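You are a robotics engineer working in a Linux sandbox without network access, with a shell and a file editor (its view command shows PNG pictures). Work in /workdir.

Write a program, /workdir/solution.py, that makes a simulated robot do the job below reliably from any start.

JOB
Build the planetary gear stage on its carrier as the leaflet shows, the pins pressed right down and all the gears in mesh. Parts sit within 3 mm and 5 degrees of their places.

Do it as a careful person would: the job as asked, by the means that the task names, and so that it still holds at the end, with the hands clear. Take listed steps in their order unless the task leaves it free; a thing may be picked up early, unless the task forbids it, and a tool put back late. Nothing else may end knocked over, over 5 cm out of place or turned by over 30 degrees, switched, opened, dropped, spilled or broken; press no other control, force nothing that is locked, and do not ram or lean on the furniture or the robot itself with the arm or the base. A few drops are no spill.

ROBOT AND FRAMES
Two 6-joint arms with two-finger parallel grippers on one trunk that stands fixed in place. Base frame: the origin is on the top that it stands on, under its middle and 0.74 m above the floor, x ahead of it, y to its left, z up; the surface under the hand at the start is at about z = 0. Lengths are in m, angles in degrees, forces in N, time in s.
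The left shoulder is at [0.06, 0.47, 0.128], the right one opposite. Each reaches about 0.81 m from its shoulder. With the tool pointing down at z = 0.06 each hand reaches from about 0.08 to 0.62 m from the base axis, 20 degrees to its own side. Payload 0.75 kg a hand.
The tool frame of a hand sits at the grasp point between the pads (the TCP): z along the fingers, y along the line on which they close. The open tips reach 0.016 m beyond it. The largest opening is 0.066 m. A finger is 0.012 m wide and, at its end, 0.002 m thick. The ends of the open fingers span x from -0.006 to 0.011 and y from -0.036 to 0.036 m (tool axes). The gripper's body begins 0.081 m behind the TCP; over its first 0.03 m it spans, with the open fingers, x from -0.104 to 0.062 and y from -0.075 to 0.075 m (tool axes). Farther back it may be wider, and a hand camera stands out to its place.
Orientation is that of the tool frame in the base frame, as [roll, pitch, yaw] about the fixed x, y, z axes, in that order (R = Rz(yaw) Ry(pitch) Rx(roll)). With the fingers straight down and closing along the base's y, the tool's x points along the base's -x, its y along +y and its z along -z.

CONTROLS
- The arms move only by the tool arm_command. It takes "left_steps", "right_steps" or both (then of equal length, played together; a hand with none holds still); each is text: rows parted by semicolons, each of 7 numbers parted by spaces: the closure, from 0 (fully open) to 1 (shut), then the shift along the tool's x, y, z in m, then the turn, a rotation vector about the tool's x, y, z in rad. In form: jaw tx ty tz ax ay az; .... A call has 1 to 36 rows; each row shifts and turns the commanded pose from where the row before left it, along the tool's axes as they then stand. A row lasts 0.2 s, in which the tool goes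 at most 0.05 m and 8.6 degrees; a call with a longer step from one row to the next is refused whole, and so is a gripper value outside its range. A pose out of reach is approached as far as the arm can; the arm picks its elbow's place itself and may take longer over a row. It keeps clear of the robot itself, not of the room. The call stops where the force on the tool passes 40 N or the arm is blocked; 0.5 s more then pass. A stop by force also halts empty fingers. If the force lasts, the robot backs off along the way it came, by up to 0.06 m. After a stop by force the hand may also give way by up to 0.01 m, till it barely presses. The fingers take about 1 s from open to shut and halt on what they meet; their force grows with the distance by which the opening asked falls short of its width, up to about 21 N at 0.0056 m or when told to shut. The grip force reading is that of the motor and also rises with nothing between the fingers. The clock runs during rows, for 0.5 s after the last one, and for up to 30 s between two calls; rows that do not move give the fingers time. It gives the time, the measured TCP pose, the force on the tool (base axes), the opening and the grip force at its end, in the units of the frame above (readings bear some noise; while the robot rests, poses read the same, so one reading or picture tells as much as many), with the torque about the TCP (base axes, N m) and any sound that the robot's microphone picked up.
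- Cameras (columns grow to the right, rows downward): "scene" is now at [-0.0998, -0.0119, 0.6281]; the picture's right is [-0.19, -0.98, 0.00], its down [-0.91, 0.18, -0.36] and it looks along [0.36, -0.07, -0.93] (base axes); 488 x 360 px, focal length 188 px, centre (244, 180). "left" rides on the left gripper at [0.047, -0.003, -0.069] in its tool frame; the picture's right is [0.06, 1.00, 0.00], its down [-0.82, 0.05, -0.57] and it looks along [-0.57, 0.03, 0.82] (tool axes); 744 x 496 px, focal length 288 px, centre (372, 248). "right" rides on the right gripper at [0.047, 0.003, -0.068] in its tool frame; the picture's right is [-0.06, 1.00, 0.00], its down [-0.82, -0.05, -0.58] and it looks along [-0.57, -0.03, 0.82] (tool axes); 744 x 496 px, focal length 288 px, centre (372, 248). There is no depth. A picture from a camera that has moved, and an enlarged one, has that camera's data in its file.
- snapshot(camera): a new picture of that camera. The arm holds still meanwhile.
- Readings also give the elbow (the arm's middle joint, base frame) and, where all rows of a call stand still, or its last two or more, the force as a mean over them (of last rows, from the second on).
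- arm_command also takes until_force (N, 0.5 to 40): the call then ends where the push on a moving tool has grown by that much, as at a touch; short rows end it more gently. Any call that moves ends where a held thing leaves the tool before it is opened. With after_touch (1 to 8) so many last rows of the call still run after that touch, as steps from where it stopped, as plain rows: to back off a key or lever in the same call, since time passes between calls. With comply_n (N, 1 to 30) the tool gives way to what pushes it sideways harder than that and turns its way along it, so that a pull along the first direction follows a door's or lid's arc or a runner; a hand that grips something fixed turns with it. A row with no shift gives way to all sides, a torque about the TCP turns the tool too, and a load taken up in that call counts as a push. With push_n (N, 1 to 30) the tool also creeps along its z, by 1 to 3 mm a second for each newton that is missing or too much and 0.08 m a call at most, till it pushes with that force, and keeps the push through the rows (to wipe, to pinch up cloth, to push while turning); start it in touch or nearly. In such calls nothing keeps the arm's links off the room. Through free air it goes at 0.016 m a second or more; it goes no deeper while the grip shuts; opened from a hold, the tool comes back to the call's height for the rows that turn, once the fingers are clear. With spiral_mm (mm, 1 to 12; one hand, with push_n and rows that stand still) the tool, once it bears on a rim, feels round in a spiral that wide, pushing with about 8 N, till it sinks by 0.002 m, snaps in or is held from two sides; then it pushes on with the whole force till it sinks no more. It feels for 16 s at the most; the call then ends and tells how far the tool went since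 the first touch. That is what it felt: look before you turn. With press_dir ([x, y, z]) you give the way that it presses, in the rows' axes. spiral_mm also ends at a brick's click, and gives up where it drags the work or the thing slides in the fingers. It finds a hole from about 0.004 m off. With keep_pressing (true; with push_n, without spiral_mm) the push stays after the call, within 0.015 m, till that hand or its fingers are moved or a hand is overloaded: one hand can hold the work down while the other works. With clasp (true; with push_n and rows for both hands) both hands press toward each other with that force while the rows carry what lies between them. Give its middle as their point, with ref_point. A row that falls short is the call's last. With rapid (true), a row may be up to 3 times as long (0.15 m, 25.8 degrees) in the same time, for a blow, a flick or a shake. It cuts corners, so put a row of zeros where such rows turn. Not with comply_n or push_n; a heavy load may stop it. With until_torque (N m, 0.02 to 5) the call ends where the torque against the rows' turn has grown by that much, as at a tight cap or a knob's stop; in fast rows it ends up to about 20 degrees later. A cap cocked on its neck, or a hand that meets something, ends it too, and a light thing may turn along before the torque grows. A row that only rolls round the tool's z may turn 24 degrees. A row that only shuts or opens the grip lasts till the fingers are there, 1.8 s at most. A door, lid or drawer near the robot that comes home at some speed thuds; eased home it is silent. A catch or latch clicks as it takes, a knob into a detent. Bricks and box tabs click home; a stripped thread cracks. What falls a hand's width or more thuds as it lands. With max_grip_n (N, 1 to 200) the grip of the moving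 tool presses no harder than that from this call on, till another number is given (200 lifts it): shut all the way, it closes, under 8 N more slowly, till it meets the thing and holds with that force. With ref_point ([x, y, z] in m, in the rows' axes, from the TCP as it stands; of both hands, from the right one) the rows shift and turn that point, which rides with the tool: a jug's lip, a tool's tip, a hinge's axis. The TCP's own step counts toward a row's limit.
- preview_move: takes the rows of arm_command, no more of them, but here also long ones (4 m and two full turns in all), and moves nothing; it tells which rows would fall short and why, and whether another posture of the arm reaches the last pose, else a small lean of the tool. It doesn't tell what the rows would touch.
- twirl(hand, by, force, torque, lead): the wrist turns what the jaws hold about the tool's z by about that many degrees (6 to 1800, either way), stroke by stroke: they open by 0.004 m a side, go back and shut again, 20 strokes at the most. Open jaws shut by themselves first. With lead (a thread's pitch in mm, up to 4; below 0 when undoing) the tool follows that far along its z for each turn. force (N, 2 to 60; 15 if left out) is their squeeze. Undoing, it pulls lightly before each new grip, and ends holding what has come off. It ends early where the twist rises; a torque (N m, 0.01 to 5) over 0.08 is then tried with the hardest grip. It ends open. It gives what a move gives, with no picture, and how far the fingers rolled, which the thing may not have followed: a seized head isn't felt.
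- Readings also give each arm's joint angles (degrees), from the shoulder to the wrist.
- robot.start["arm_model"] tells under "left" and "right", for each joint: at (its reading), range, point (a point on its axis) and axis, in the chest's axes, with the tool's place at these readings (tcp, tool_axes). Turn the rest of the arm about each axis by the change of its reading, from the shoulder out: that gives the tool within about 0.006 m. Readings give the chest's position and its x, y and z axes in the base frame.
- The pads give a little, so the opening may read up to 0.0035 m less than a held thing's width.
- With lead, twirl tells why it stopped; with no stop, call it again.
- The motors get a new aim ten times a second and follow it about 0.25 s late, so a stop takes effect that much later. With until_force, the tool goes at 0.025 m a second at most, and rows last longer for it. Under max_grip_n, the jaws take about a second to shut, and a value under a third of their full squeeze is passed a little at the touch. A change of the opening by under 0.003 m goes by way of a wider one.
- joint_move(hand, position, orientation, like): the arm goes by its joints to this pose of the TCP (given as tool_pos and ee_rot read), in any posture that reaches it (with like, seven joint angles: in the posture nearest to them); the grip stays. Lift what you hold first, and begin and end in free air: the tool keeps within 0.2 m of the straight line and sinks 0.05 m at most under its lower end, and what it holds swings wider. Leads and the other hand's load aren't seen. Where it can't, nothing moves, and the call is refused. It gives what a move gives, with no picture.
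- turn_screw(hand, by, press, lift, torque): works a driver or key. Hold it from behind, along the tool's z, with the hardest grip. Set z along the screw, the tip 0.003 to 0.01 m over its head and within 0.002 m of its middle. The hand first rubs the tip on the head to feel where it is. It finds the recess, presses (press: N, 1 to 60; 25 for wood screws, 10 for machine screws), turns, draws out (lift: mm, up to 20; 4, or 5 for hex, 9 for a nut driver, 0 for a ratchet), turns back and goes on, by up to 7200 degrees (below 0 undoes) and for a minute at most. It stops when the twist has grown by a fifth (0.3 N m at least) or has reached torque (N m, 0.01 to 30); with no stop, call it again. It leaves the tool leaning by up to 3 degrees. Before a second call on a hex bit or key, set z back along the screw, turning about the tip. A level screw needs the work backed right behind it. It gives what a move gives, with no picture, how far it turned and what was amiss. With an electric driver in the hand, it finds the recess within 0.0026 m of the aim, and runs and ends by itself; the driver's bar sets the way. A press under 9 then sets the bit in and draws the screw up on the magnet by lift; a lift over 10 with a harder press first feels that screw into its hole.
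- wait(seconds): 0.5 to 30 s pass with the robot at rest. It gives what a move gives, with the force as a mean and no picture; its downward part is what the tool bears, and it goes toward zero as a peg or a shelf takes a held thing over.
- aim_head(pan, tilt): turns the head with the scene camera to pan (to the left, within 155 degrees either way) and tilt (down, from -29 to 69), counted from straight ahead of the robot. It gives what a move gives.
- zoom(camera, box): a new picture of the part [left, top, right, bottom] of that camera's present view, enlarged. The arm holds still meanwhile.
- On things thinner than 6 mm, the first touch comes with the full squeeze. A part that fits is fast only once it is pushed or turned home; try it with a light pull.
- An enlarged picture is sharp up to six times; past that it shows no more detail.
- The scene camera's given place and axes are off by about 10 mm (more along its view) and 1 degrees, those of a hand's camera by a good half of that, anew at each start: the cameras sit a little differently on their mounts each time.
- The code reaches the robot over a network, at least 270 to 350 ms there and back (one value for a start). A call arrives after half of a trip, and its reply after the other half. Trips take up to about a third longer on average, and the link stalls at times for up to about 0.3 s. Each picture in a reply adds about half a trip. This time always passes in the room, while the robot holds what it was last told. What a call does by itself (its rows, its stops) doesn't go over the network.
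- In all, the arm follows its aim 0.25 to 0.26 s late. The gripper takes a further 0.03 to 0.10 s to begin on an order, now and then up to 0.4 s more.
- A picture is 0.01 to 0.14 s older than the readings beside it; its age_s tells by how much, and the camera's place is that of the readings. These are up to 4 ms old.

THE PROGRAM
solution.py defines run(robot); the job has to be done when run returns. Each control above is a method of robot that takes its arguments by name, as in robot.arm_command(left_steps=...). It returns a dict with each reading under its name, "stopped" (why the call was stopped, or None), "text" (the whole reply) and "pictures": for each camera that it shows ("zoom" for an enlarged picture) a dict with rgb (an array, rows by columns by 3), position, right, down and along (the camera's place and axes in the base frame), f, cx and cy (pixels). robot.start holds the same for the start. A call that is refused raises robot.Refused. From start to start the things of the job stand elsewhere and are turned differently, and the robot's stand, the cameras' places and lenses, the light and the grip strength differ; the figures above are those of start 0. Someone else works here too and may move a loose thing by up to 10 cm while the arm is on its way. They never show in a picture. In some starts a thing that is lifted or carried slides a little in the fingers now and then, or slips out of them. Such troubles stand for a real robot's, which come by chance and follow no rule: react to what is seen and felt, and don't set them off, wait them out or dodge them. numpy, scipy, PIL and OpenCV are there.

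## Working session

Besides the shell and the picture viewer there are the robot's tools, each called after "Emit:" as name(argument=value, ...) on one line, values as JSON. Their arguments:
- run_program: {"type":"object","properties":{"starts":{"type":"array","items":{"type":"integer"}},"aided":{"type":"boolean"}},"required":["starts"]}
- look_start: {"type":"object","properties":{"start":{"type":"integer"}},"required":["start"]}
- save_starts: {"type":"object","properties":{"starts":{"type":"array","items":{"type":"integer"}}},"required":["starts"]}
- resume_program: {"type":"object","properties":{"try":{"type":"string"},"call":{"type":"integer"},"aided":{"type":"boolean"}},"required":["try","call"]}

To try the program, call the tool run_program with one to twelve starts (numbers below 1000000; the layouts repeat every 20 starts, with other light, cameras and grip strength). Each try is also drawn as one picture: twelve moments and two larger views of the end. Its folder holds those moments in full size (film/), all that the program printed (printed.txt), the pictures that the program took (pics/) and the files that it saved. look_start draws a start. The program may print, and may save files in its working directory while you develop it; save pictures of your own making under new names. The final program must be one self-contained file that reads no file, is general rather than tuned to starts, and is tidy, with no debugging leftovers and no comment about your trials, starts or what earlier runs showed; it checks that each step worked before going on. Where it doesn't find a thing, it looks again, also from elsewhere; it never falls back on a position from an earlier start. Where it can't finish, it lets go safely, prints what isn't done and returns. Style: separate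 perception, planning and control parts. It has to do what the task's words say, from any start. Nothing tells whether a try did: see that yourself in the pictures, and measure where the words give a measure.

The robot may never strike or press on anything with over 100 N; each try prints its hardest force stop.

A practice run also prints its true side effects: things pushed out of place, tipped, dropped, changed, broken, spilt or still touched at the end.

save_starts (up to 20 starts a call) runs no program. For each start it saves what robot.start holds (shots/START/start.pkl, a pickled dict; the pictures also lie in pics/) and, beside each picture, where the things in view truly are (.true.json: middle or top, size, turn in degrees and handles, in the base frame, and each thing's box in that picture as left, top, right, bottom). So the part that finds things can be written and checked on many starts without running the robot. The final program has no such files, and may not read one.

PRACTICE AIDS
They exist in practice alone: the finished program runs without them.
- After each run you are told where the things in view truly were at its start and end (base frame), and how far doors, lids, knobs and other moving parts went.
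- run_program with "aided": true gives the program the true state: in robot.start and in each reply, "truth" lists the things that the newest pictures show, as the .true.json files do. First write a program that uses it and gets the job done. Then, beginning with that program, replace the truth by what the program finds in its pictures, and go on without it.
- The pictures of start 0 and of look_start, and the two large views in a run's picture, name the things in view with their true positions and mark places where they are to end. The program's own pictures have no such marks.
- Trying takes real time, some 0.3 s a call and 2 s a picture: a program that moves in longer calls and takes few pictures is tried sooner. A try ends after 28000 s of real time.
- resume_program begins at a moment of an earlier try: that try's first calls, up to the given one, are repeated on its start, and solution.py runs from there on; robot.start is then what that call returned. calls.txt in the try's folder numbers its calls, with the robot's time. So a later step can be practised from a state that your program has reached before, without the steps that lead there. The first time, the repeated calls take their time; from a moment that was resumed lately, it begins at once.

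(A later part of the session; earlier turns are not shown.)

```bash
cd /workdir; cat src/e_sight.py src/f_plan.py
```

```text
# ======================================================================================
# Perception: what is known of the bench, and what the cameras add to it
# ======================================================================================

COARSE = 0.8 * MM           # the size of a pixel at which the soft outlines of fallen parts show best
SPOT_RADIUS = 24 * MM       # how far round a spot a fallen part is sought
CONVINCING = 0.1            # how much better than enough a fit is when it leaves no doubt


class Part:
    """A part at the pose T. It rests on the "bench", in the "rack", in the "stage" or, after a fall, "astray"."""

    def __init__(self, kind, T, rest="bench"):
        self.kind, self.T, self.rest = kind, T, rest


class Bench:
    """Where things are. A part is either loose, built into the stage or in a hand."""

    def __init__(self):
        self.fixture = self.rack = None
        self.card = Shape()
        self.loose, self.built = [], []
        self.lost_at = None         # where a part went missing last

    def stage(self):
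        return [(FIXTURE, self.fixture)] + [(part.kind.shape, part.T) for part in self.built]

    def store(self):
        return [(RACK, self.rack)] + [(part.kind.shape, part.T) for part in self.loose if part.rest == "rack"]

    def things(self, without=None):
        parts = [(part.kind.shape, part.T) for part in self.loose + self.built if part is not without]
        return [(FIXTURE, self.fixture), (RACK, self.rack), (self.card, pose())] + parts

    def lacks(self, kind):
        return sum(part.kind is kind for part in self.loose + self.built) < sum(other is kind for other, _ in LEAFLET)

    def lose(self, part):
        self.loose.remove(part)
        self.lost_at = (part.T @ part.kind.middle)[:3, 3] * [1, 1, 0]

    def distance(self, points):
        """How far each point is from the nearest thing."""
        return np.min([shape.distance(carry(inverse(T), points)) for shape, T in self.things()], 0)

    def has_room(self, kind, T, overlap):
        """Whether a part could be at T, reaching into the bench top or other things only here and there and by so much."""
        points = carry(T, kind.surface)
        depths = np.maximum(-np.minimum(points[:, 2], self.distance(points)), 0)
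        twins = [part.T for part in self.loose + self.built if part.kind is kind]
        return (depths.max() < overlap and depths.mean() < overlap / 6
                and all(np.linalg.norm(((T - P) @ kind.middle)[:3, 3]) > kind.radius for P in twins))

    def survey(self, overview):
        """Takes in an overview; tells whether fixture and rack are known."""
        if self.fixture is None:
            self.fixture = next((fit.T for fit in overview.find([(FIXTURE, pose())], 20 * MM, 120 * DEG, 2)
                                 if fit.score > 0.55), None)
        if self.rack is None:
            stored = [(kind, pose(slot)) for kind, slot in zip((PIN, PIN, PIN, SUN), RACK_SLOTS)]
            members = [(RACK, pose())] + [(kind.shape, T) for kind, T in stored]
            self.rack = next((fit.T for fit in overview.find(members, 15 * MM, 180 * DEG, 3) if fit.score > 0.5), None)
            if self.rack is not None:
                self.loose = [Part(kind, self.rack @ T, "rack") for kind, T in stored]
        if self.fixture is None or self.rack is None:
            return False
        self.card = overview.leaflet()
        self.loose = [part for part in self.loose if part.rest != "bench"]
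        for kind, z, count, least in ((RING, 13, 4, 0.5), (PLATE, 5, 6, 0.6), (PLANET, 13, 10, 0.66), (BUSH, 8, 12, 0.62)):
            for fit in overview.find([(kind.shape, pose())], z * MM, kind.period, count):
                if fit.score > least and self.lacks(kind) and self.has_room(kind, fit.T, 8 * MM):
                    self.loose.append(Part(kind, fit.T))
        return True


def seek(kind, spot, sights, bench):
    """The best fit of a part that has fallen near a spot, on the bench or on other things, in any pose.

    Its score tells by how much it is better than enough.
    """
    sights = [(view.reduced(np.linalg.norm(camera[:3, 3] - spot) / COARSE), camera) for view, camera in sights]
    view, camera = sights[0]
    hiding, lift = [(solid, T, -3 * MM) for solid, T in bench.things()], inverse(kind.middle)
    floors = np.arange(0, 0.06, 12 * MM)
    floors = floors[bench.distance(spot + np.outer(floors - 4 * MM, UP)) * (floors > 0) < max(0.7 * kind.radius, 20 * MM)]
    guesses = []
    for T in (pose(spot + UP * z) @ resting for resting in kind.resting_poses() for z in floors):
        middle = (inverse(camera) @ T)[:3, 3]
        for shape in kind.shapes_at(T):
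            outline = outline_in(view, camera, [(shape, lift)], T, ())
            if len(outline) > 30:
                for shift, score in zip(*outline.best_shifts(SPOT_RADIUS * view.f / middle[2], 2, 12)):
                    ray = camera[:3, :3] @ view.rays(view.pixels(middle) + shift)[0]
                    place = camera[:3, 3] + ray * (T[2, 3] - camera[2, 3]) / ray[2]
                    guesses.append((score, shape, pose(place, T[:3, :3])))
    best, tried = Fit(None, score=-1), []
    for _, shape, T in sorted(guesses, key=lambda guess: -guess[0]):
        others = [P for other, P in tried if other is shape]
        alike = [P for P in others if np.linalg.norm((T - P)[:3, 3]) < 10 * MM and T[:3, 2] @ P[:3, 2] > 0.8]
        if len(others) < 20 and len(alike) < 2 and bench.has_room(kind, T @ lift, 9 * MM):
            tried.append((shape, T))
            fit = fit_shapes(sights, [(shape, lift)], T, spread(4 * MM, 6 * DEG, 6 * MM), hiding, reach=0.04, draws=2)
            if fit.score - shape.enough > best.score and fit.count > 45 and bench.has_room(kind, fit.T @ lift, 4 * MM):
                best = Fit(fit.T @ lift, fit.covariance, fit.score - shape.enough, fit.count)
    return best


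class Eye:
    """The camera of one hand."""

    def __init__(self, arm, bench):
        self.arm, self.bench = arm, bench
        self.view = None

    def find_mount(self, view):
        """Finds how the camera sits on the hand from the fingers that it shows; tells whether it did."""
        arm = self.arm
        fit = fit_shapes([(view, arm.reported_mount)], [(finger_shape(arm.width), pose())], pose(),
                         spread(9 * MM, 0.5 * DEG), search=0.15, reach=0.1, draws=12)
        if fit.score > 0.75:
            arm.mount = inverse(fit.T) @ arm.reported_mount
        return fit.score > 0.75

    def look(self, at=None, zoom=2.0):
        """Takes a picture, enlarged round a point if one is given."""
        box = None
        if at is not None:
            whole = self.arm.first_view
            half = whole.size / zoom / 2
            middle = np.clip(whole.pixels(carry(inverse(self.arm.camera), at)), half, whole.size - half)
            box = [int(round(value)) for value in (*(middle - half), *(middle + half))]
        self.view = self.arm.look(box)

    def _in_hand(self):
        """What rides with the hand and can hide other things."""
        arm = self.arm
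        if arm.part is None:
            return [(finger_shape(arm.width), arm.hand, 1 * MM)]
        return [(finger_shape(arm.part.kind.width), arm.hand, 1 * MM), (arm.part.kind.shape, arm.hand @ arm.grip, 1 * MM)]

    def locate_hand(self, landmarks, lasting=True, doubt=None, hiding=()):
        """Corrects the hand's pose by the landmarks in the picture; tells whether they were found."""
        arm, hand, hiding = self.arm, self.arm.hand, self._in_hand() + list(hiding)
        members = [(shape, inverse(hand) @ T) for shape, T in landmarks]
        prior = 2 * arm.calibration.doubt(arm.q) + spread(1.5 * MM, 0.6 * DEG)
        if len(arm.calibration.sightings) < 1:
            fit = fit_shapes([(self.view, arm.camera)], members, hand, spread(12 * MM, 2 * DEG), hiding,
                             search=0.16, reach=0.04, draws=10)
        else:
            fit = fit_shapes([(self.view, arm.camera)], members, hand, prior, hiding, search=0.05, reach=0.02)
        if fit.score < 0.45 or fit.count < 40:
            return False
        covariance = fit.covariance if doubt is None else fit.covariance + doubt
        arm.calibration.learn(arm.q, hand @ inverse(fit.T) @ hand, covariance, lasting)
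        return True

    def find(self, part, shift, rise, tilt):
        """The pose of a part that is off its known one by about so much, or None."""
        kind, camera, astray = part.kind, self.arm.camera, part.rest == "astray"
        hiding = self._in_hand() + [(solid, T, -1 * MM if solid is RACK or astray else 0.5 * MM)
                                    for solid, T in self.bench.things(without=part)]
        distance = np.linalg.norm((camera - part.T)[:3, 3])
        prior = spread(shift, tilt, rise, 5 * DEG if kind.period else 3 * DEG * math.sin(lean(part.T)))
        best, found = -CONVINCING if astray else 0, None
        for shape in kind.shapes_at(part.T):
            view = self.view.reduced(distance / COARSE) if shape is kind.lying else self.view
            fit = fit_shapes([(view, camera)], [(shape, inverse(kind.middle))], part.T @ kind.middle, prior, hiding,
                             search=2.5 * shift / distance, draws=2)
            if fit.score - shape.enough > best:
                best, found = fit.score - shape.enough, fit.T @ inverse(kind.middle)
        return found

    def find_held(self):
        """Fits the pose of the held part in the hand; it may have slid or swung between the fingers."""
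        arm, kind = self.arm, self.arm.part.kind
        hiding = [(finger_shape(min(kind.width, arm.width + 2 * MM)), pose(), 0.3 * MM)]
        hiding += [(shape, inverse(arm.hand) @ T, -0.5 * MM) for shape, T in self.bench.stage()]

        def fit_near(grip, slid, draws=0):
            shift = np.array([2 * slid, 0.7, 2 * slid]) * MM
            turn = np.array([4 if kind.wall else 1.5, 2 + slid, 3 * slid if kind.period or kind.wall else 0.01]) * DEG
            held = inverse(pose(PAD)) @ grip
            fit = fit_shapes([(self.view, arm.mount)], [(kind.shape, held)], pose(PAD), np.diag(np.r_[shift, turn] ** 2),
                             hiding, search=0.04 * slid, draws=draws)
            return Fit(fit.T @ held, fit.covariance, fit.score, fit.count)

        near = fit_near(arm.grip, 1, 4)
        swung = [fit_near(pose(PAD, about_y(a)) @ pose(-PAD) @ arm.grip, 3) for a in np.arange(-40, 41, 10) * DEG]
        far = max(swung, key=lambda fit: fit.score * (fit.count > 0.6 * near.count))
        far = fit_near(fit_near(far.T, 2, 10).T, 1)
        return far if far.score > near.score + 0.05 and far.count > 0.6 * near.count else near

    def tooth_phase(self, kind, T):
        """The phase of a gear at T, as a complex number that is the nearer to length 1 the clearer it is."""
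        view, camera, points = self.view, self.arm.camera, carry(T, kind.teeth.points)
        aside = np.cross(T[:3, 2], unit(points - T[:3, 3])) * MM
        pixels = np.stack([view.pixels(carry(inverse(camera), points + side * aside)) for side in (-1, 0, 1)])
        seen = view.contains(pixels).all(0)
        for shape, place, *_ in self._in_hand() + self.bench.stage():
            back = inverse(place)
            seen &= ~shape.hides(carry(back, points + 0.5 * MM * UP), (back @ camera)[:3, 3], 0)
        left, middle, right = np.log(view.sample(view.channels[..., 0], pixels) + 1)
        total = (saturate(middle - np.maximum(left, right)) * seen) @ np.exp(1j * kind.teeth.phases)
        turn = bearing((inverse(self.bench.fixture) @ T)[:3, 0])
        return total / (abs(total) + 12) * np.exp(1j * kind.teeth.count * turn)

    def turn_to_mesh(self):
        """How far the held part has to turn for its teeth to suit the planets in the stage."""
        arm, kind = self.arm, self.arm.part.kind
        planets = [part for part in self.bench.built if part.kind is PLANET]
        if not (kind.teeth and planets):
            return 0.0
        wanted = sum(self.tooth_phase(PLANET, planet.T) for planet in planets)
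        return float(np.angle(wanted * np.conj(self.tooth_phase(kind, arm.hand @ arm.grip)))) / kind.teeth.count


# ======================================================================================
# Planning: grasps, places, viewpoints and routes
# ======================================================================================

# Balls round the gripper's rail, its cameras, its body and the wrist: centre and radius in the hand's frame.
GRIPPER = np.array([(0, y, -92, 16) for y in (-60, -30, 0, 30, 60)] + [(32, y, -90, 16) for y in (-32, 32)]
                   + [(47, 0, -80, 16), (-80, 0, -125, 28), (-45, 0, -125, 28), (0, 0, -130, 36), (0, 0, -200, 40)]) * MM
YAWS = np.arange(0, 360, 7.5) * DEG
TILTS = np.array([0, 10, -10, 20, -20, 30, -30]) * DEG
STEEP_TILTS = np.array([-40, -47, -54, -61, -68, 47, 54, 61]) * DEG              # for standing a lying part up
SIDE_TILTS = np.array([-90, 90, -70, -110, 110, -130, 130, -145, 145]) * DEG     # for laying a part down


def grasp(kind, yaw, tilt):
    """The hand's pose in the frame of a part that it holds; a steep grasp is nearer to the fingertips."""
    pad = pose((0, kind.wall, kind.grip + FINGERTIP[2] - PAD[2]), about_y(math.pi + tilt))
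    return upright(0, 0, 0, yaw) @ pad @ pose(-PAD - UP * (1.5 * MM if abs(tilt) > 35 * DEG else 0))


def hand_balls(width, kind=None, grip=None):
    """Balls that stand for the hand with its fingers this far apart, and for a part that it holds."""
    balls = [GRIPPER]
    for z in (18, 12, 5, -5, -17, -35, -60):
        corners = finger_corners(width, z * MM).reshape(-1, 3)
        points = np.r_[corners, (corners[[0, 1, 4, 5]] + corners[[2, 3, 6, 7]]) / 2]
        balls.append(np.c_[points, np.full(len(points), (0.5 + 0.05 * (18 - z)) * MM)])
    if kind is not None:
        rim = [kind.radius * heading(a) + UP * z for a in np.arange(0, 360, 15) * DEG for z in (0, kind.height)]
        balls.append(np.c_[carry(grip, rim), np.zeros(len(rim))])
    return np.vstack(balls)


def clearance(balls, solids):
    """The least gap between each set of balls (sets x balls x 4) and the placed solids."""
    flat = balls.reshape(-1, 4)
    gaps = np.min([shape.distance(carry(inverse(T), flat[:, :3])) for shape, T in solids], 0) - flat[:, 3]
    return gaps.reshape(balls.shape[:2]).min(1)


def placed(balls, poses):
    return np.array([np.c_[carry(T, balls[:, :3]), balls[:, 3]] for T in poses])


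class Planner:
    def __init__(self, bench):
        self.bench = bench

    def room(self, arm, joints, poses, balls, without=None):
        """Gaps to the things and the bench top, and to the robot itself, at each of the hand's poses."""
        hand = placed(balls, poses)
        things = np.minimum(clearance(hand, self.bench.things(without)), (hand[..., 2] - hand[..., 3]).min(1))
        chains = [arm.linkage.chain(q) for q in joints]
        forearm = np.array([np.c_[np.linspace(points[2], points[3], 6), [35 * MM] * 6] for _, points, _ in chains])
        as_read = placed(GRIPPER, [T for T, _, _ in chains])
        return things, clearance(np.concatenate([hand, forearm, as_read], 1), [(STAND, pose())])

    def costs(self, arm, poses, width, lift, without=None, overlap=0.0):
        """How ill each pose of the hand suits, when it has to be reached from lift above."""
        costs = np.full(len(poses), np.inf)
        low = np.array([arm.calibration.joints(T, 1) for T in poses])
        high = np.array([arm.calibration.joints(raised(T, lift), 1) for T in poses])
        good = [k for k in range(len(poses)) if arm.linkage.allows(low[k]) and arm.linkage.allows(high[k])]
        if good:
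            q, poses = low[good], [poses[k] for k in good]
            things, stand = self.room(arm, q, poses, hand_balls(width), without)
            stand = np.minimum(stand, self.room(arm, high[good], [raised(T, lift) for T in poses], GRIPPER)[1])
            stretch = np.maximum(55 * DEG - np.minimum(q[:, 2], high[good, 2]), 0) / (12 * DEG)
            cramp = np.maximum(20 * DEG - np.minimum(q - arm.linkage.LOW, arm.linkage.HIGH - q).min(1), 0) / (7 * DEG)
            cost = (np.maximum(4 * MM - things, 0) / (1.5 * MM)) ** 2 + (np.maximum(20 * MM - stand, 0) / (8 * MM)) ** 2
            cost += stretch ** 2 + cramp ** 2 + (q[:, 3] / (45 * DEG)) ** 2 + (q[:, 5] / (120 * DEG)) ** 2
            costs[good] = np.where(np.minimum(things, stand) > -overlap, cost, np.inf)
        return costs

    def pick_costs(self, arm, part, grasps):
        """How ill each grasp suits for picking a part up; after a fall the fingers may graze what it lies on."""
        slack = 3 * MM if part.rest == "astray" else 0
        poses = [raised(part.T @ G, slack) for G in grasps]
        costs = self.costs(arm, poses, part.kind.opening, 0.06, part, slack)
        return (costs + [(T[2, 1] / 0.25) ** 2 for T in poses]
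                + 4 * np.linalg.norm((part.T[:3, 3] - arm.linkage.shoulder)[:2]))

    def choose_grasp(self, arms, parts, places, tilts):
        """The arm, the part and the grasp that suit best both for the pick and for one of the places."""
        kind, best = parts[0].kind, (np.inf, None, None, None)
        for tilt, arm in itertools.product(tilts, arms):
            leaning = (abs(abs(tilt) - abs(tilts[0])) / (10 * DEG)) ** 1.5
            grasps = [grasp(kind, yaw, tilt) for yaw in YAWS]
            picks = [leaning + self.pick_costs(arm, part, grasps) for part in parts if leaning < best[0]]
            if picks and np.min(picks) < best[0]:
                puts = np.min([self.costs(arm, [T @ G for G in grasps], kind.width + 6 * MM, kind.hover) for T in places], 0)
                costs = np.array(picks) + (np.tile(puts.reshape(3, -1).min(0), 3) if kind.period else puts.min())
                if costs.min() < best[0]:
                    part, yaw = np.unravel_index(costs.argmin(), costs.shape)
                    best = (costs.min(), arm, parts[part], grasps[yaw])
        return best[1:]

    def steep_cost(self, arms, part, flip=np.eye(4)):
        """How ill a lying part suits for the grasp that stands it up."""
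        grasps = [flip @ grasp(part.kind, yaw, STEEP_TILTS[1]) for yaw in YAWS]
        return min(self.pick_costs(arm, part, grasps).min() for arm in arms)

    def handier_end_up(self, arms, pin):
        """Of the two like poses of a lying pin, the one whose top is easier to grasp from."""
        flips = [PIN.middle @ pose(rotation=about_y(turn)) @ inverse(PIN.middle) for turn in (0, math.pi)]
        return pin.T @ min(flips, key=lambda flip: self.steep_cost(arms, pin, flip))

    def place_costs(self, arm, poses):
        kind = arm.part.kind
        return self.costs(arm, poses, kind.width + 6 * MM, kind.hover, overlap=4 * MM)

    def choose_place(self, arm, places):
        """The pose of the hand that suits best for bringing its part to one of the places."""
        turns = np.arange(3) * arm.part.kind.period if arm.part.kind.period else YAWS
        poses = [T @ upright(0, 0, 0, turn) @ inverse(arm.grip) for T in places for turn in turns]
        costs = self.place_costs(arm, poses)
        return poses[costs.argmin()] if np.isfinite(costs.min()) else None

    def free_places(self, kind, near):
        """Roomy places on the bench, near a point, for standing a part on."""
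        spots = np.array([(x, side * y, 0) for x in np.arange(0.07, 0.33, 0.05)
                          for y in np.arange(0.12, 0.28, 0.05) for side in (-1, 1)])
        room = self.bench.distance(spots + UP * 7 * MM) - kind.radius
        costs = np.linalg.norm(spots - near, axis=1) - 4 * np.minimum(room, 0.06) + (room < 10 * MM)
        return [pose(spot) for spot in spots[np.argsort(costs)[:8]]]

    def lying_places(self, arms, kind, near):
        """The ways for a part to lie on free places from which it is stood up most easily."""
        poses = [T @ kind.resting(kind.leans[-1], way) @ inverse(kind.middle)
                 for T in self.free_places(kind, near)[:5] for way in YAWS[::6]]
        return sorted(poses, key=lambda T: self.steep_cost(arms, Part(kind, T, "astray")))[:12]

    def viewpoint(self, arm, target, height, turn=0.0):
        """A pose from which the hand's camera shows the target, turned about so much from the arm's line."""
        line = bearing(target - arm.linkage.shoulder)
        choices = [(yaw, tilt) for yaw in np.arange(-90, 91, 15) * DEG for tilt in TILTS[::2]]
        poses = [pose(target, about_z(line + yaw) @ about_y(math.pi + tilt)) @ pose((0.3 * height, 0, -height))
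                 for yaw, tilt in choices]
        costs = self.costs(arm, poses, WIDEST, 0.0)
        costs += [((yaw - turn) / (30 * DEG)) ** 2 + (tilt / (15 * DEG)) ** 2 for yaw, tilt in choices]
        return poses[costs.argmin()] if np.isfinite(costs.min()) else None

    def route(self, arm, goal, margin):
        """Joint readings that take the hand up, across at the lowest clear height, and down to the goal.

        On the way across the arm may tuck itself in, and swerve away from the robot's stand.
        """
        balls = hand_balls(arm.width) if arm.part is None else hand_balls(arm.width, arm.part.kind, arm.grip)
        ends = [arm.hand, goal]
        options = itertools.product(np.arange(0, 0.3, 0.015), (0, 0.05, 0.1, 0.16), (0, 0.04, 0.09))
        for rise, tuck, swerve in sorted(options, key=lambda option: np.dot(option, (1, 0.5, 0.5))):
            height = min(T[2, 3] for T in ends) + rise
            tops = [raised(T, max(height - T[2, 3], 0)) for T in ends]
            outs = [(T[:3, 3] - arm.linkage.shoulder) * [1, 1, 0] for T in tops]
            shifts = [[swerve, 0, 0] - unit(out) * np.clip(np.linalg.norm(out) - 0.25, 0, tuck) for out in outs]
            between = [nudged(T, np.r_[shift, 0, 0, 0]) for T, shift in zip(tops, shifts)]
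            stops = [arm.calibration.joints(T, 2) for T in (tops[0], *between, tops[1])]
            if not all(map(arm.linkage.allows, stops)):
                continue
            across = [q for a, b in zip(stops, stops[1:]) for q in arm.swing(a, b)] or stops[-1:]
            things, stand = self.room(arm, across, [arm.calibration.hand(q) for q in across], balls)
            if things.min() > margin and stand.min() > min(stand[0], stand[-1], 12 * MM) - 2 * MM:
                return arm.line(tops[0]) + across + arm.line(goal, start=tops[1])
        return None
```

```bash
cd /workdir; cat src/g_linkage.py src/h_arm.py
```

```text
# ======================================================================================
# Control: the arm's linkage and its calibration
# ======================================================================================

class Linkage:
    """Waist, shoulder, elbow, forearm roll, wrist pitch and wrist roll, with the elbow up."""

    UPPER_ARM = np.array([0.0596, 0.0, 0.300])
    FOREARM, HAND = 0.300, 0.1997
    LOW = np.array([-170, -100, 16, -100, 10, -170]) * DEG
    HIGH = np.array([170, 67, 170, 100, 122, 170]) * DEG

    def __init__(self, shoulder):
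        self.shoulder = np.array(shoulder, float)

    def chain(self, q):
        """The tool's pose, and a point and the axis of each joint."""
        waist = about_z(q[0])
        forearm = waist @ about_y(q[1] + q[2])
        rolled = forearm @ about_z(q[3])
        tool = rolled @ about_y(q[4]) @ about_z(q[5])
        elbow = self.shoulder + waist @ about_y(q[1]) @ self.UPPER_ARM
        wrist = elbow + self.FOREARM * forearm[:, 2]
        points = np.array([self.shoulder, self.shoulder, elbow, wrist, wrist, wrist])
        axes = np.array([UP, waist[:, 1], waist[:, 1], forearm[:, 2], rolled[:, 1], tool[:, 2]])
        return pose(wrist + self.HAND * tool[:, 2], tool), points, axes

    def forward(self, q):
        return self.chain(q)[0]

    def jacobian(self, q, point):
        _, points, axes = self.chain(q)
        return np.c_[np.cross(axes, point - points), axes].T

    def joints(self, T):
        """Joint angles for a tool pose; a pose out of reach gives the stretched arm."""
        wrist = T[:3, 3] - self.HAND * T[:3, 2] - self.shoulder
        out, upper = math.hypot(wrist[0], wrist[1]), np.linalg.norm(self.UPPER_ARM)
        bend = math.acos(np.clip((wrist @ wrist - upper ** 2 - self.FOREARM ** 2) / (2 * upper * self.FOREARM), -1, 1))
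        rise = math.atan2(out, wrist[2]) - math.atan2(self.FOREARM * math.sin(bend), upper + self.FOREARM * math.cos(bend))
        crank = math.atan2(self.UPPER_ARM[0], self.UPPER_ARM[2])
        R = (about_z(bearing(wrist)) @ about_y(rise + bend)).T @ T[:3, :3]
        return np.array([bearing(wrist), rise - crank, bend + crank, bearing(R[:, 2]),
                         math.acos(np.clip(R[2, 2], -1, 1)), math.atan2(R[2, 1], -R[2, 0])])

    def allows(self, q):
        return bool((q > self.LOW).all() and (q < self.HIGH).all())

    def load(self, q):
        """The torque of the arm's own weight on each joint."""
        T, points, axes = self.chain(q)
        elbow, wrist = points[2], points[3]
        masses = [(1, 0.8, (self.shoulder + elbow) / 2), (2, 0.35, elbow + 0.35 * (wrist - elbow)),
                  (3, 0.45, elbow + 0.8 * (wrist - elbow)), (4, 0.15, wrist + 0.04 * T[:3, 2]),
                  (5, 0.6, wrist + 0.1 * T[:3, 2] - 0.01 * T[:3, 0])]
        torque = np.zeros(6)
        for last, mass, centre in masses:
            lever = centre - points[:last + 1]
            torque[:last + 1] += 9.81 * mass * (lever[:, 0] * axes[:last + 1, 1] - lever[:, 1] * axes[:last + 1, 0])
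        return torque


class Calibration:
    """Where a hand truly is at given joint readings, learnt from its camera's views of the fixture.

    Its values are the joints' offsets, the give of shoulder and elbow under load, the shift of the
    arm's base, and the shift and turn of the hand on the wrist.
    """

    USUAL = np.r_[np.zeros(6), -0.03 * DEG, -0.2 * DEG, np.zeros(9)]
    DEVIATION = np.r_[[2.5 * DEG] * 6, 0.05 * DEG, 0.15 * DEG, [2 * MM] * 3, [1.5 * MM] * 3, [0.5 * DEG] * 3]
    NOISE = spread(0.4 * MM, 0.15 * DEG)

    def __init__(self, linkage):
        self.linkage = linkage
        self.values, self.covariance = self.USUAL.copy(), np.diag(self.DEVIATION ** 2)
        self.sightings = []
        self.latest = None          # joints of the latest sighting, and what the model missed there

    def model(self, q, load):
        """The hand's pose, and its change with the values."""
        bent = q + self.values[:6]
        bent[1:3] += self.values[6:8] * load[1:3]
        flange, points, axes = self.linkage.chain(bent)
        T = flange @ nudged(pose(), self.values[11:])
        joints = np.c_[np.cross(axes, T[:3, 3] - points), axes].T
        T[:3, 3] += self.values[8:11]
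        return T, np.c_[joints, joints[:, 1:3] * load[1:3], np.eye(6, 3), np.kron(np.eye(2), flange[:3, :3])]

    def hand(self, q):
        T = self.model(q, self.linkage.load(q))[0]
        if self.latest is None:
            return T
        there, missed = self.latest
        return nudged(T, missed * math.exp(-np.sum(((q - there)[:5] / (20 * DEG)) ** 2)))

    def doubt(self, q):
        slopes = self.model(q, self.linkage.load(q))[1]
        return slopes @ self.covariance @ slopes.T + self.NOISE

    def joints(self, T, rounds=3):
        """The joint readings at which the hand is at T."""
        aim = T
        for _ in range(rounds):
            q = self.linkage.joints(aim)
            aim = nudged(self.linkage.forward(q), difference(T, self.hand(q)))
        return self.linkage.joints(aim)

    def learn(self, q, T, covariance, lasting=True):
        """Takes in a sighting of the hand; one made under load holds only until the next."""
        load = self.linkage.load(q)
        if lasting:
            self.sightings.append((q, load, T, np.linalg.inv(covariance + self.NOISE)))
            for _ in range(3):
                self._improve()
        self.latest = (q, difference(T, self.model(q, load)[0]))

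    def _improve(self):
        information = np.diag(self.DEVIATION ** -2.0)
        pull = information @ (self.USUAL - self.values)
        for q, load, seen, weight in self.sightings:
            T, slopes = self.model(q, load)
            error = difference(seen, T)
            if len(self.sightings) > 3:
                weight = weight / (1 + error @ weight @ error / 30)
            information = information + slopes.T @ weight @ slopes
            pull = pull + slopes.T @ weight @ error
        self.covariance = np.linalg.inv(information)
        self.values = self.values + self.covariance @ pull


# ======================================================================================
# Control: moving a soft arm whose joints stick
# ======================================================================================

class Trouble(Exception):
    """A step didn't work out."""


class Arm:
    """One arm, moved by its joints. Poses of the hand are true ones, by the arm's calibration.

    A joint moves only once its command leads it by more than its friction takes up, so the arm
    keeps track of each joint's lead, and turns it round at once where the joint is to turn round.
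    """

    SAG = np.array([0, -0.17, -0.15, 0, 0, 0]) * DEG                  # per N m of load
    FRICTION = np.array([0.19, 0.26, 0.08, 0.19, 0.21, 0.18]) * DEG
    FRICTION_PER_LOAD = np.array([0, 0.07, 0.08, 0, 0, 0]) * DEG
    STIFFNESS = np.array([200.0, 140, 100, 30, 37, 10])             # N m / rad
    ROW_SHIFT, ROW_TURN, ROWS = 0.045, 8 * DEG, 36

    def __init__(self, robot, name):
        self.robot, self.name = robot, name
        shoulder = np.array(robot.start["arm_model"][name]["point"][1]) + robot.start["chest position"]
        self.linkage = Linkage(shoulder)
        self.calibration = Calibration(self.linkage)
        self.lead, self.closure = np.zeros(6), 0.0
        self.heard = ""
        self.part = self.grip = None        # the held part, and its pose in the hand
        self._read(robot.start)
        self.first_view = View(robot.start["pictures"][name])
        self.reported_mount = inverse(self.linkage.forward(self.q)) @ self.first_view.reported
        self.mount = self.reported_mount

    def _read(self, reply):
        rotation = Rotation.from_euler("xyz", reply[self.name + "_ee_rot"], degrees=True).as_matrix()
        self.q = self.linkage.joints(pose(reply[self.name + "_tool_pos"], rotation))
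        self.width, self.force = reply[self.name + "_gripper_width"], np.array(reply[self.name + "_force"])

    @property
    def hand(self):
        return self.calibration.hand(self.q)

    @property
    def camera(self):
        return self.hand @ self.mount

    def _friction(self, q):
        return self.FRICTION + self.FRICTION_PER_LOAD * np.abs(self.linkage.load(q))

    def _balance(self, q):
        """The command that holds the arm at q with no help from friction."""
        return q + self.SAG * self.linkage.load(q)

    def _rows(self, commands):
        rows = []
        for a, b in zip(commands, commands[1:]):
            step = difference(self.linkage.forward(b), self.linkage.forward(a))
            parts = int(1.1 * max(np.linalg.norm(step[:3]) / self.ROW_SHIFT, np.linalg.norm(step[3:]) / self.ROW_TURN)) + 1
            poses = [self.linkage.forward(a + (b - a) * k / parts) for k in range(parts + 1)]
            for step in (inverse(A) @ B for A, B in zip(poses, poses[1:])):
                rows.append(" ".join(f"{value:.6f}" for value in (self.closure, *step[:3, 3], *rotvec(step))))
        return rows

    def _send(self, commands):
        """Plays joint commands from the present one on; tells whether all were played."""
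        rows = self._rows([self._balance(self.q) + self.lead] + list(commands))
        calls = -(-len(rows) // self.ROWS)
        for k in range(calls):
            steps = "; ".join(rows[k * len(rows) // calls:(k + 1) * len(rows) // calls])
            reply = self.robot.arm_command(**{self.name + "_steps": steps})
            self._read(reply)
            self.heard += str(reply.get("heard", ""))
            if reply["stopped"] or any("out of reach" in key for key in reply):
                self.lead = -self.SAG * self.linkage.load(self.q)
                return False
        self.lead = commands[-1] - self._balance(self.q)
        return True

    def follow(self, path, push=None):
        """Goes through joint readings, a row for each; push holds the force to bear down with at each."""
        if not len(path):
            return True
        commands, start, way = [], self.q, np.zeros(6)
        for k, (before, q) in enumerate(zip([start] + list(path), path)):
            way = np.clip(way + (q - before) / self._friction(q) * 2, -1, 1)
            way[1] = way[1] if push is None else 1
            commands.append(self._balance(q) + way * self._friction(q))
            if push is not None:
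                point = PAD if self.part is None else self.grip[:3, 3]
                commands[-1] -= push[k] * self.linkage.jacobian(q, carry(self.linkage.forward(q), point))[2] / self.STIFFNESS
        if not self._send(commands + commands[-1:]):
            return False
        if push is None:
            friction = self._friction(self.q)
            due = np.where(np.abs(way) > 0.99, way * friction, np.clip(self.lead, -friction, friction))
            self.lead += (0.6 if np.abs(self.q - start).max() > 5 * DEG else 0.35) * (due - self.lead)
        return True

    def line(self, T, pace=0.02, start=None):
        """Joint readings along the straight line to T, with a gentle start and end."""
        start = self.hand if start is None else start
        step = difference(T, start)
        length = max(np.linalg.norm(step[:3]), np.linalg.norm(step[3:]) / (250 * DEG))
        count = math.ceil(1.5 * length / pace - 1e-3)
        return [self.calibration.joints(nudged(start, step * ease((k + 1) / count))) for k in range(count)]

    def swing(self, a, b):
        """Joint readings on the even way from a to b."""
        pace = np.array([3, 3, 3, 4, 4, 5]) * DEG * (1 if self.part is None else 0.7)
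        count = math.ceil((np.abs(b - a) / pace).max() - 0.05)
        return [a + (b - a) * ease((k + 1) / count) for k in range(count)]

    def move(self, T, pace=0.02):
        return self.follow(self.line(T, pace))

    def set_fingers(self, width):
        self.closure = float(np.clip(1 - width / WIDEST, 0, 1))
        return self._send([self._balance(self.q) + self.lead] * 2)

    def miss(self, T, point):
        """What is left between hand and T, at a point of the hand, once the shoulder alone has levelled them.

        Also gives the turn of the shoulder that this takes, and the joints' effect on the point.
        """
        q = self.q.copy()
        for _ in range(3):
            hand = self.calibration.hand(q)
            slopes = self.linkage.jacobian(q, carry(self.linkage.forward(q), point))
            error = np.r_[carry(T, point) - carry(hand, point), rotvec(T @ inverse(hand))]
            q[1] += error[2] / slopes[2, 1]
        return error, q[1] - self.q[1], slopes

    def poise(self, T, point, height, tolerance, spin=1.0 * DEG, tries=8):
        """Comes to rest some height over T, so that lowering the shoulder alone brings a point home.

        Large errors go to the whole arm; small ones go to the wrist, which moves more finely.
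        """
        over = carry(self.hand, point)[2] - carry(T, point)[2]
        if tries and np.linalg.norm(difference(T, self.hand)[3:]) > 4 * DEG:
            self.move(raised(T, max(over, height)), 0.008)
        if tries and over > height + 8 * MM:
            self.move(raised(T, height + 2 * MM), 0.004)
        for left in range(tries, -1, -1):
            error, turn, slopes = self.miss(T, point)
            rise = -turn * slopes[2, 1] - height
            off, tilt = np.linalg.norm(error[:2]), np.linalg.norm(error[3:5])
            height_suits = -max(0.4 * height, 1 * MM) < rise < max(height, 1 * MM)
            if off < tolerance and tilt < 0.8 * DEG and abs(error[5]) < spin and height_suits:
                return True
            if not left:
                break
            step = np.zeros(6)
            weights = np.r_[[1 / (0.1 * MM)] * 3, [1 / DEG] * 2, 1 / spin]
            step[[1, 3, 4, 5]] = np.linalg.lstsq(slopes[:, [1, 3, 4, 5]] * weights[:, None], error * weights, rcond=None)[0]
            if np.linalg.norm((error - slopes @ step)[3:5]) > 0.6 * DEG:
                step = np.linalg.solve(slopes, error)
            step[1] = 0 if height_suits and not step[2] else step[1] + turn + height / slopes[2, 1]
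            step[np.abs(step) < np.array([0.03, 0, 0.03, 0.3 * tolerance / 0.2 / DEG, 0.3 * tolerance / 0.2 / DEG, 0.2]) * DEG] = 0
            if not self.follow([self.q + step]):
                return False
        return False

    def dip(self, T, point):
        """Lowers a point of the hand to its height at T by the shoulder alone."""
        turn = self.miss(T, point)[1]
        shares = (0.25, 0.45, 0.6, 0.72, 0.82, 0.91, 1)
        return self.follow([self.q + np.eye(6)[1] * turn * share for share in shares], np.zeros(len(shares)))

    def lower(self, T, force=0.0):
        """Goes slowly down to T, and bears on it with a force."""
        path = self.line(T, 0.005) + [self.calibration.joints(T)]
        return self.follow(path, force * np.linspace(0, 1, len(path)) ** 2)

    def wriggle(self, T, point, force, shift, turn):
        """Bears down while the wrist takes a point of the hand round its place at T, and turns it to and fro."""
        hand = self.hand
        error = np.r_[carry(T, point) - carry(hand, point), rotvec(T @ inverse(hand))]
        slopes = self.linkage.jacobian(self.q, carry(self.linkage.forward(self.q), point))[:, 3:]
        weights = np.array([1 / (0.3 * MM), 1 / (0.3 * MM), 0, 1 / DEG, 1 / DEG, 1 / DEG])
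        gain = np.linalg.pinv(slopes * weights[:, None]) * weights
        path = []
        for share in np.linspace(0, 1, 20):
            circle = shift * math.sqrt(math.sin(math.pi * share)) * heading(4 * math.pi * share)
            path.append(self.q + np.r_[0, 0, 0, gain @ (error + np.r_[circle, 0, 0, turn * math.sin(2 * math.pi * share)])])
        return self.follow(path, force * np.minimum(np.linspace(0.25, 5, len(path)), 1))

    def look(self, box=None):
        """A picture of the hand's camera, or of a box in it; the joint readings are brought up to date."""
        reply = self.robot.snapshot(camera=self.name) if box is None else self.robot.zoom(camera=self.name, box=box)
        view = View(next(iter(reply["pictures"].values())))
        command = self._balance(self.q) + self.lead
        self.q = self.linkage.joints(view.reported @ inverse(self.reported_mount))
        self.lead = command - self._balance(self.q)
        return view
```

```bash
cd /workdir; cat src/i_skills.py
```

```text
# ======================================================================================
# Control: the steps of the job
# ======================================================================================

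class Worker:
    """One arm with its camera, and what it can do."""

    def __init__(self, robot, name, bench, planner):
        self.arm = Arm(robot, name)
        self.eye = Eye(self.arm, bench)
        self.bench, self.planner = bench, planner
        self.parked = False
        self.sides = itertools.cycle([(55, -55), (-25, 80), (25, -80)])

    @property
    def calibrated(self):
        return len(self.arm.calibration.sightings) >= 3

    def _rest_pose(self, turn):
        return pose(self.arm.linkage.shoulder * [1, 1, 0] + 0.3 * heading(turn) + 0.33 * UP,
                    about_z(turn) @ about_y(math.pi))

    def park(self):
        """Takes the arm up and out of the head camera's view."""
        arm = self.arm
        if not self.parked:
            if arm.hand[2, 3] < 0.2:
                self.travel(self._rest_pose(arm.q[0]))
            stops = [arm.q] + [arm.linkage.joints(self._rest_pose(turn)) for turn in (arm.q[0], 0)]
            arm.follow([q for a, b in zip(stops, stops[1:]) for q in arm.swing(a, b)])
            self.parked = True

    def travel(self, goal, margin=15 * MM):
        self.parked = False
        routes = () if goal is None else (self.planner.route(self.arm, goal, gap) for gap in (margin, 4 * MM))
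        route = next((route for route in routes if route is not None), None)
        if route is None:
            raise Trouble(f"the {self.arm.name} arm finds no clear way")
        if not self.arm.follow(route):
            raise Trouble(f"the {self.arm.name} arm was stopped on its way")

    def calibrate(self):
        """Learns the camera's mount from the fingers, and the joints' errors from views of the fixture."""
        arm, eye = self.arm, self.eye
        mounted = eye.find_mount(arm.first_view)
        for height, turn in ((0.17, 0), (0.12, 40), (0.12, -40), (0.15, 20), (0.2, -20), (0.15, -30), (0.1, 0)):
            self.travel(self.planner.viewpoint(arm, carry(self.bench.fixture, UP * 26 * MM), height, turn * DEG), 40 * MM)
            eye.look()
            mounted = mounted or eye.find_mount(eye.view)
            if mounted:
                eye.locate_hand(self.bench.stage())
            if self.calibrated:
                return
        raise Trouble(f"the {arm.name} hand's camera doesn't find the fixture")

    def look_for(self, kind, spot, wide):
        """Looks at a spot from two sides; gives the best fit of a part that has fallen there or, if wide, near by."""
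        sights, best = [], Fit(None, score=-1)
        self.arm.set_fingers(WIDEST)
        for turn in next(self.sides):
            self.travel(self.planner.viewpoint(self.arm, spot, 0.13, turn * DEG), 40 * MM)
            self.eye.look(spot, 1.5)
            sights.append((self.eye.view, self.arm.camera))
        for step in sorted(itertools.product((-1, 0, 1), (-1, 0, 1), [0]), key=np.linalg.norm)[:9 if wide else 1]:
            if best.score < CONVINCING:
                fit = seek(kind, spot + 1.8 * SPOT_RADIUS * np.array(step), sights, self.bench)
                best = fit if fit.score > best.score else best
        return best

    def _sight(self, part, shift):
        """Finds where a loose part is, as this arm has to reach for it."""
        self.eye.look()
        if part.rest in ("rack", "stage"):
            self.eye.locate_hand(self.bench.store() if part.rest == "rack" else self.bench.stage(),
                                 doubt=spread(1 * MM, 0.3 * DEG))
        standing = lean(part.T) < 5 * DEG
        shift, rise = (1 * MM, 0.5 * MM) if part.rest == "rack" else (shift, 3 * MM)
        T = self.eye.find(part, shift, rise, 0.7 * DEG if standing else 2 * DEG)
        if T is None:
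            self.bench.lose(part)
            raise Trouble(f"the {part.kind.name} isn't where it was")
        part.T = levelled(T, part.kind.height / 2) if standing else T

    def holds(self):
        """Whether the fingers are shut on their part."""
        arm = self.arm
        return arm.part is not None and arm.part.kind.width - 5 * MM < arm.width < arm.part.kind.width + 6 * MM

    def pick(self, part, grasp):
        arm, kind = self.arm, part.kind
        arm.set_fingers(kind.opening)
        self.travel(raised(part.T @ grasp, 0.06))
        self._sight(part, 6 * MM)
        if not arm.move(raised(part.T @ grasp, 6 * MM)):
            raise Trouble(f"the hand was stopped on its way to the {kind.name}")
        self._sight(part, 2 * MM)
        arm.poise(part.T @ grasp, PAD, 0, 1.2 * MM, 2 * DEG, tries=4)
        arm.part, arm.grip = part, inverse(arm.hand) @ part.T
        arm.grip[1, 3] = inverse(grasp)[1, 3]
        self.bench.loose.remove(part)
        arm.set_fingers(0)
        if not (self.holds() and arm.move(raised(arm.hand, kind.hover), 0.008) and self.holds()):
            self.bench.lose(self.release(kind.opening))
            raise Trouble(f"the {kind.name} wasn't picked up")

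    def _sight_grip(self):
        """Brings the held part's pose in the hand up to date from a close view; tells whether it was seen."""
        arm = self.arm
        self.eye.look(carry(arm.hand @ arm.grip, np.zeros(3)), 1.0 if arm.part.kind.wall else 1.6)
        fit = self.eye.find_held()
        if fit.score > 0.4:
            arm.grip = fit.T
        return fit.score > 0.4

    def _seated(self, home):
        """The hand's pose that has the held part at home, turned as little as may be."""
        arm, period = self.arm, self.arm.part.kind.period
        turn = bearing((inverse(home) @ levelled(arm.hand @ arm.grip))[:3, 0])
        turn = round(turn / period) * period if period else turn + self.eye.turn_to_mesh()
        return home @ upright(0, 0, 0, turn) @ inverse(arm.grip)

    def _aim(self, home):
        """Poises the held part over its first guide; gives the hand's pose for the seated part."""
        arm, kind = self.arm, self.arm.part.kind
        for k in range(5):
            if not self._sight_grip():
                raise Trouble(f"the {kind.name} isn't seen in the hand")
            if not self.eye.locate_hand(self.bench.stage(), lasting=k < 2):
                raise Trouble(f"the place for the {kind.name} isn't seen")
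            seated, foot = self._seated(home), arm.grip[:3, 3]
            if np.isinf(self.planner.place_costs(arm, [seated])[0]):
                raise Trouble(f"the {kind.name} has slid in the fingers")
            entry = raised(seated, kind.gates[0] - 1 * MM)
            if k and arm.poise(entry, foot, 4 * MM, (0.8 + 0.15 * k) * MM, 1.2 * kind.play, tries=0):
                break
            arm.poise(entry, foot, 4 * MM, 0.7 * MM, 0.7 * kind.play, tries=4)
        return seated

    def _short_of(self, seated):
        foot = self.arm.grip[:3, 3]
        return carry(self.arm.hand, foot)[2] - carry(seated, foot)[2]

    def _work_down(self, seated, height):
        """Wriggles the part until it is no more than this height over its seat; tells whether it is."""
        arm = self.arm
        for force, shift in ((2.0, 1.2 * MM), (3.0, 2.0 * MM)):
            if self.holds() and self._short_of(seated) > height:
                arm.wriggle(seated, arm.grip[:3, 3], force, shift, 1.5 * arm.part.kind.play)
        return self.holds() and self._short_of(seated) <= height

    def _feed(self, seated):
        """Feels the part into one guide after the other, never far beyond where it can stop."""
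        arm, gates = self.arm, self.arm.part.kind.gates
        for gate in gates:
            if gate == gates[0]:
                arm.dip(raised(seated, gate - 6 * MM), arm.grip[:3, 3])
            elif self._short_of(seated) > gate - 4 * MM:
                arm.lower(raised(seated, gate - 6 * MM))
            if not self._work_down(seated, gate - 3 * MM):
                return False
        arm.lower(seated, 3.0)
        self._work_down(seated, 2 * MM)
        return self.holds() and self._short_of(seated) < gates[-1] - 5 * MM

    def place(self, home):
        """Brings the held part home in the stage and lets go of it there."""
        arm, kind = self.arm, self.arm.part.kind
        goal = self.planner.choose_place(arm, [home])
        self.travel(None if goal is None else raised(goal, kind.hover), 10 * MM)
        for _ in range(3):
            seated = self._aim(home)
            arm.heard = ""
            if self._feed(seated):
                break
            if not self.holds():
                raise Trouble(f"the {kind.name} slipped out of the fingers")
            arm.move(raised(seated, kind.gates[0] + 6 * MM), 0.008)
        else:
            raise Trouble(f"the {kind.name} doesn't go down")
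        for force in (4.5, 7.0):
            if kind is PIN and "snap" not in arm.heard:
                arm.wriggle(seated, arm.grip[:3, 3], force, 1 * MM, 5 * DEG)
        part = self.release(kind.width + 6 * MM)
        part.rest = "stage"
        return part

    def set_down(self, places=None):
        """Puts the held part on one of the places (by default upright on a free one) or, failing that, on what is under it."""
        arm, kind = self.arm, self.arm.part.kind
        goal = self.planner.choose_place(arm, places or self.planner.free_places(kind, arm.hand[:3, 3]))
        try:
            self.travel(None if goal is None else raised(goal, 25 * MM), 10 * MM)
            place = goal @ arm.grip
            self._sight_grip()
            arm.move(raised(place, 12 * MM) @ inverse(arm.grip), 0.008)
        except Trouble as trouble:
            print(f"Setting the {kind.name} down on the spot: {trouble}.")
        goal = arm.hand
        while self.holds() and self._short_of(goal) < 2 * MM and carry(goal @ arm.grip, kind.surface)[:, 2].min() > -12 * MM:
            goal = raised(goal, -3 * MM)
            arm.lower(goal, 1.0)
        self.release(kind.opening).rest = "astray"

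    def release(self, width):
        """Lets go of the part, which is loose from then on, and rises until the fingertips are over it."""
        arm, kind = self.arm, self.arm.part.kind
        arm.follow([arm.q])
        arm.set_fingers(width)
        part, arm.part = arm.part, None
        part.T = arm.hand @ arm.grip
        self.bench.loose.append(part)
        arm.move(raised(arm.hand, max(kind.hover, kind.height + 12 * MM) - kind.grip), 0.008)
        return part

    def inspect(self, part, home):
        """Looks at a loose part in the stage; tells whether it sits at home."""
        kind = part.kind
        self.arm.set_fingers(min(kind.opening + 10 * MM, WIDEST))
        self.eye.look(home[:3, 3], 1.0 if kind.wall else 1.6)
        self.eye.locate_hand(self.bench.stage(), lasting=False, hiding=[(kind.shape, home, 1 * MM)])
        part.T = home
        T = self.eye.find(part, 0.3 * MM, 3 * MM, 2 * DEG)
        if T is None:
            self.bench.lose(part)
            raise Trouble(f"the {kind.name} isn't seen in its place")
        part.T = T
        return np.linalg.norm(((T - home) @ kind.middle)[:3, 3]) < 2.5 * MM and lean(T) < 4 * DEG

    def press(self, part):
        """Presses with the shut fingertips on a pin until it snaps, or on the high side of a ring."""
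        arm, kind = self.arm, part.kind
        spot = carry(part.T, kind.wall * heading(bearing(part.T[2, :2])) + UP * kind.height)
        touches = [pose(spot, about_z(yaw) @ about_y(math.pi)) @ pose(-FINGERTIP) for yaw in YAWS]
        costs = self.planner.costs(arm, [raised(T, 10 * MM) for T in touches], 0, 10 * MM)
        touch = touches[np.argmin(costs + [np.linalg.norm(rotvec(T @ inverse(arm.hand))) for T in touches])]
        self.travel(raised(touch, 10 * MM), 6 * MM)
        arm.set_fingers(0)
        self.eye.look()
        self.eye.locate_hand(self.bench.stage(), lasting=False)
        arm.poise(touch, FINGERTIP, 3 * MM, 1.0 * MM, 5 * DEG, tries=4)
        arm.dip(raised(touch, -2 * MM), FINGERTIP)
        for force in (6.0, 10.0, 15.0) if kind is PIN else (3.0, 4.0, 5.0):
            if "snap" not in arm.heard:
                touch = raised(touch, carry(arm.hand, FINGERTIP)[2] - carry(touch, FINGERTIP)[2])
                arm.follow([arm.calibration.joints(touch)] * 6, force * np.array([0.5, 0.7, 0.9, 1, 1, 1]))
        arm.follow([arm.q])
        arm.move(raised(arm.hand, 20 * MM), 0.008)

    def finish(self, part, home):
        """Checks that a part sits at home, pressing a pin or ring that doesn't quite; tells whether it is built in."""
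        seated = self.inspect(part, home)
        if {PIN: not (seated and "snap" in self.arm.heard), RING: not seated or lean(part.T) > 2 * DEG}.get(part.kind):
            self.press(part)
            seated = self.inspect(part, home)
        if seated:
            part.T, part.rest = home, "stage"
            self.bench.loose.remove(part)
            self.bench.built.append(part)
        return seated
```

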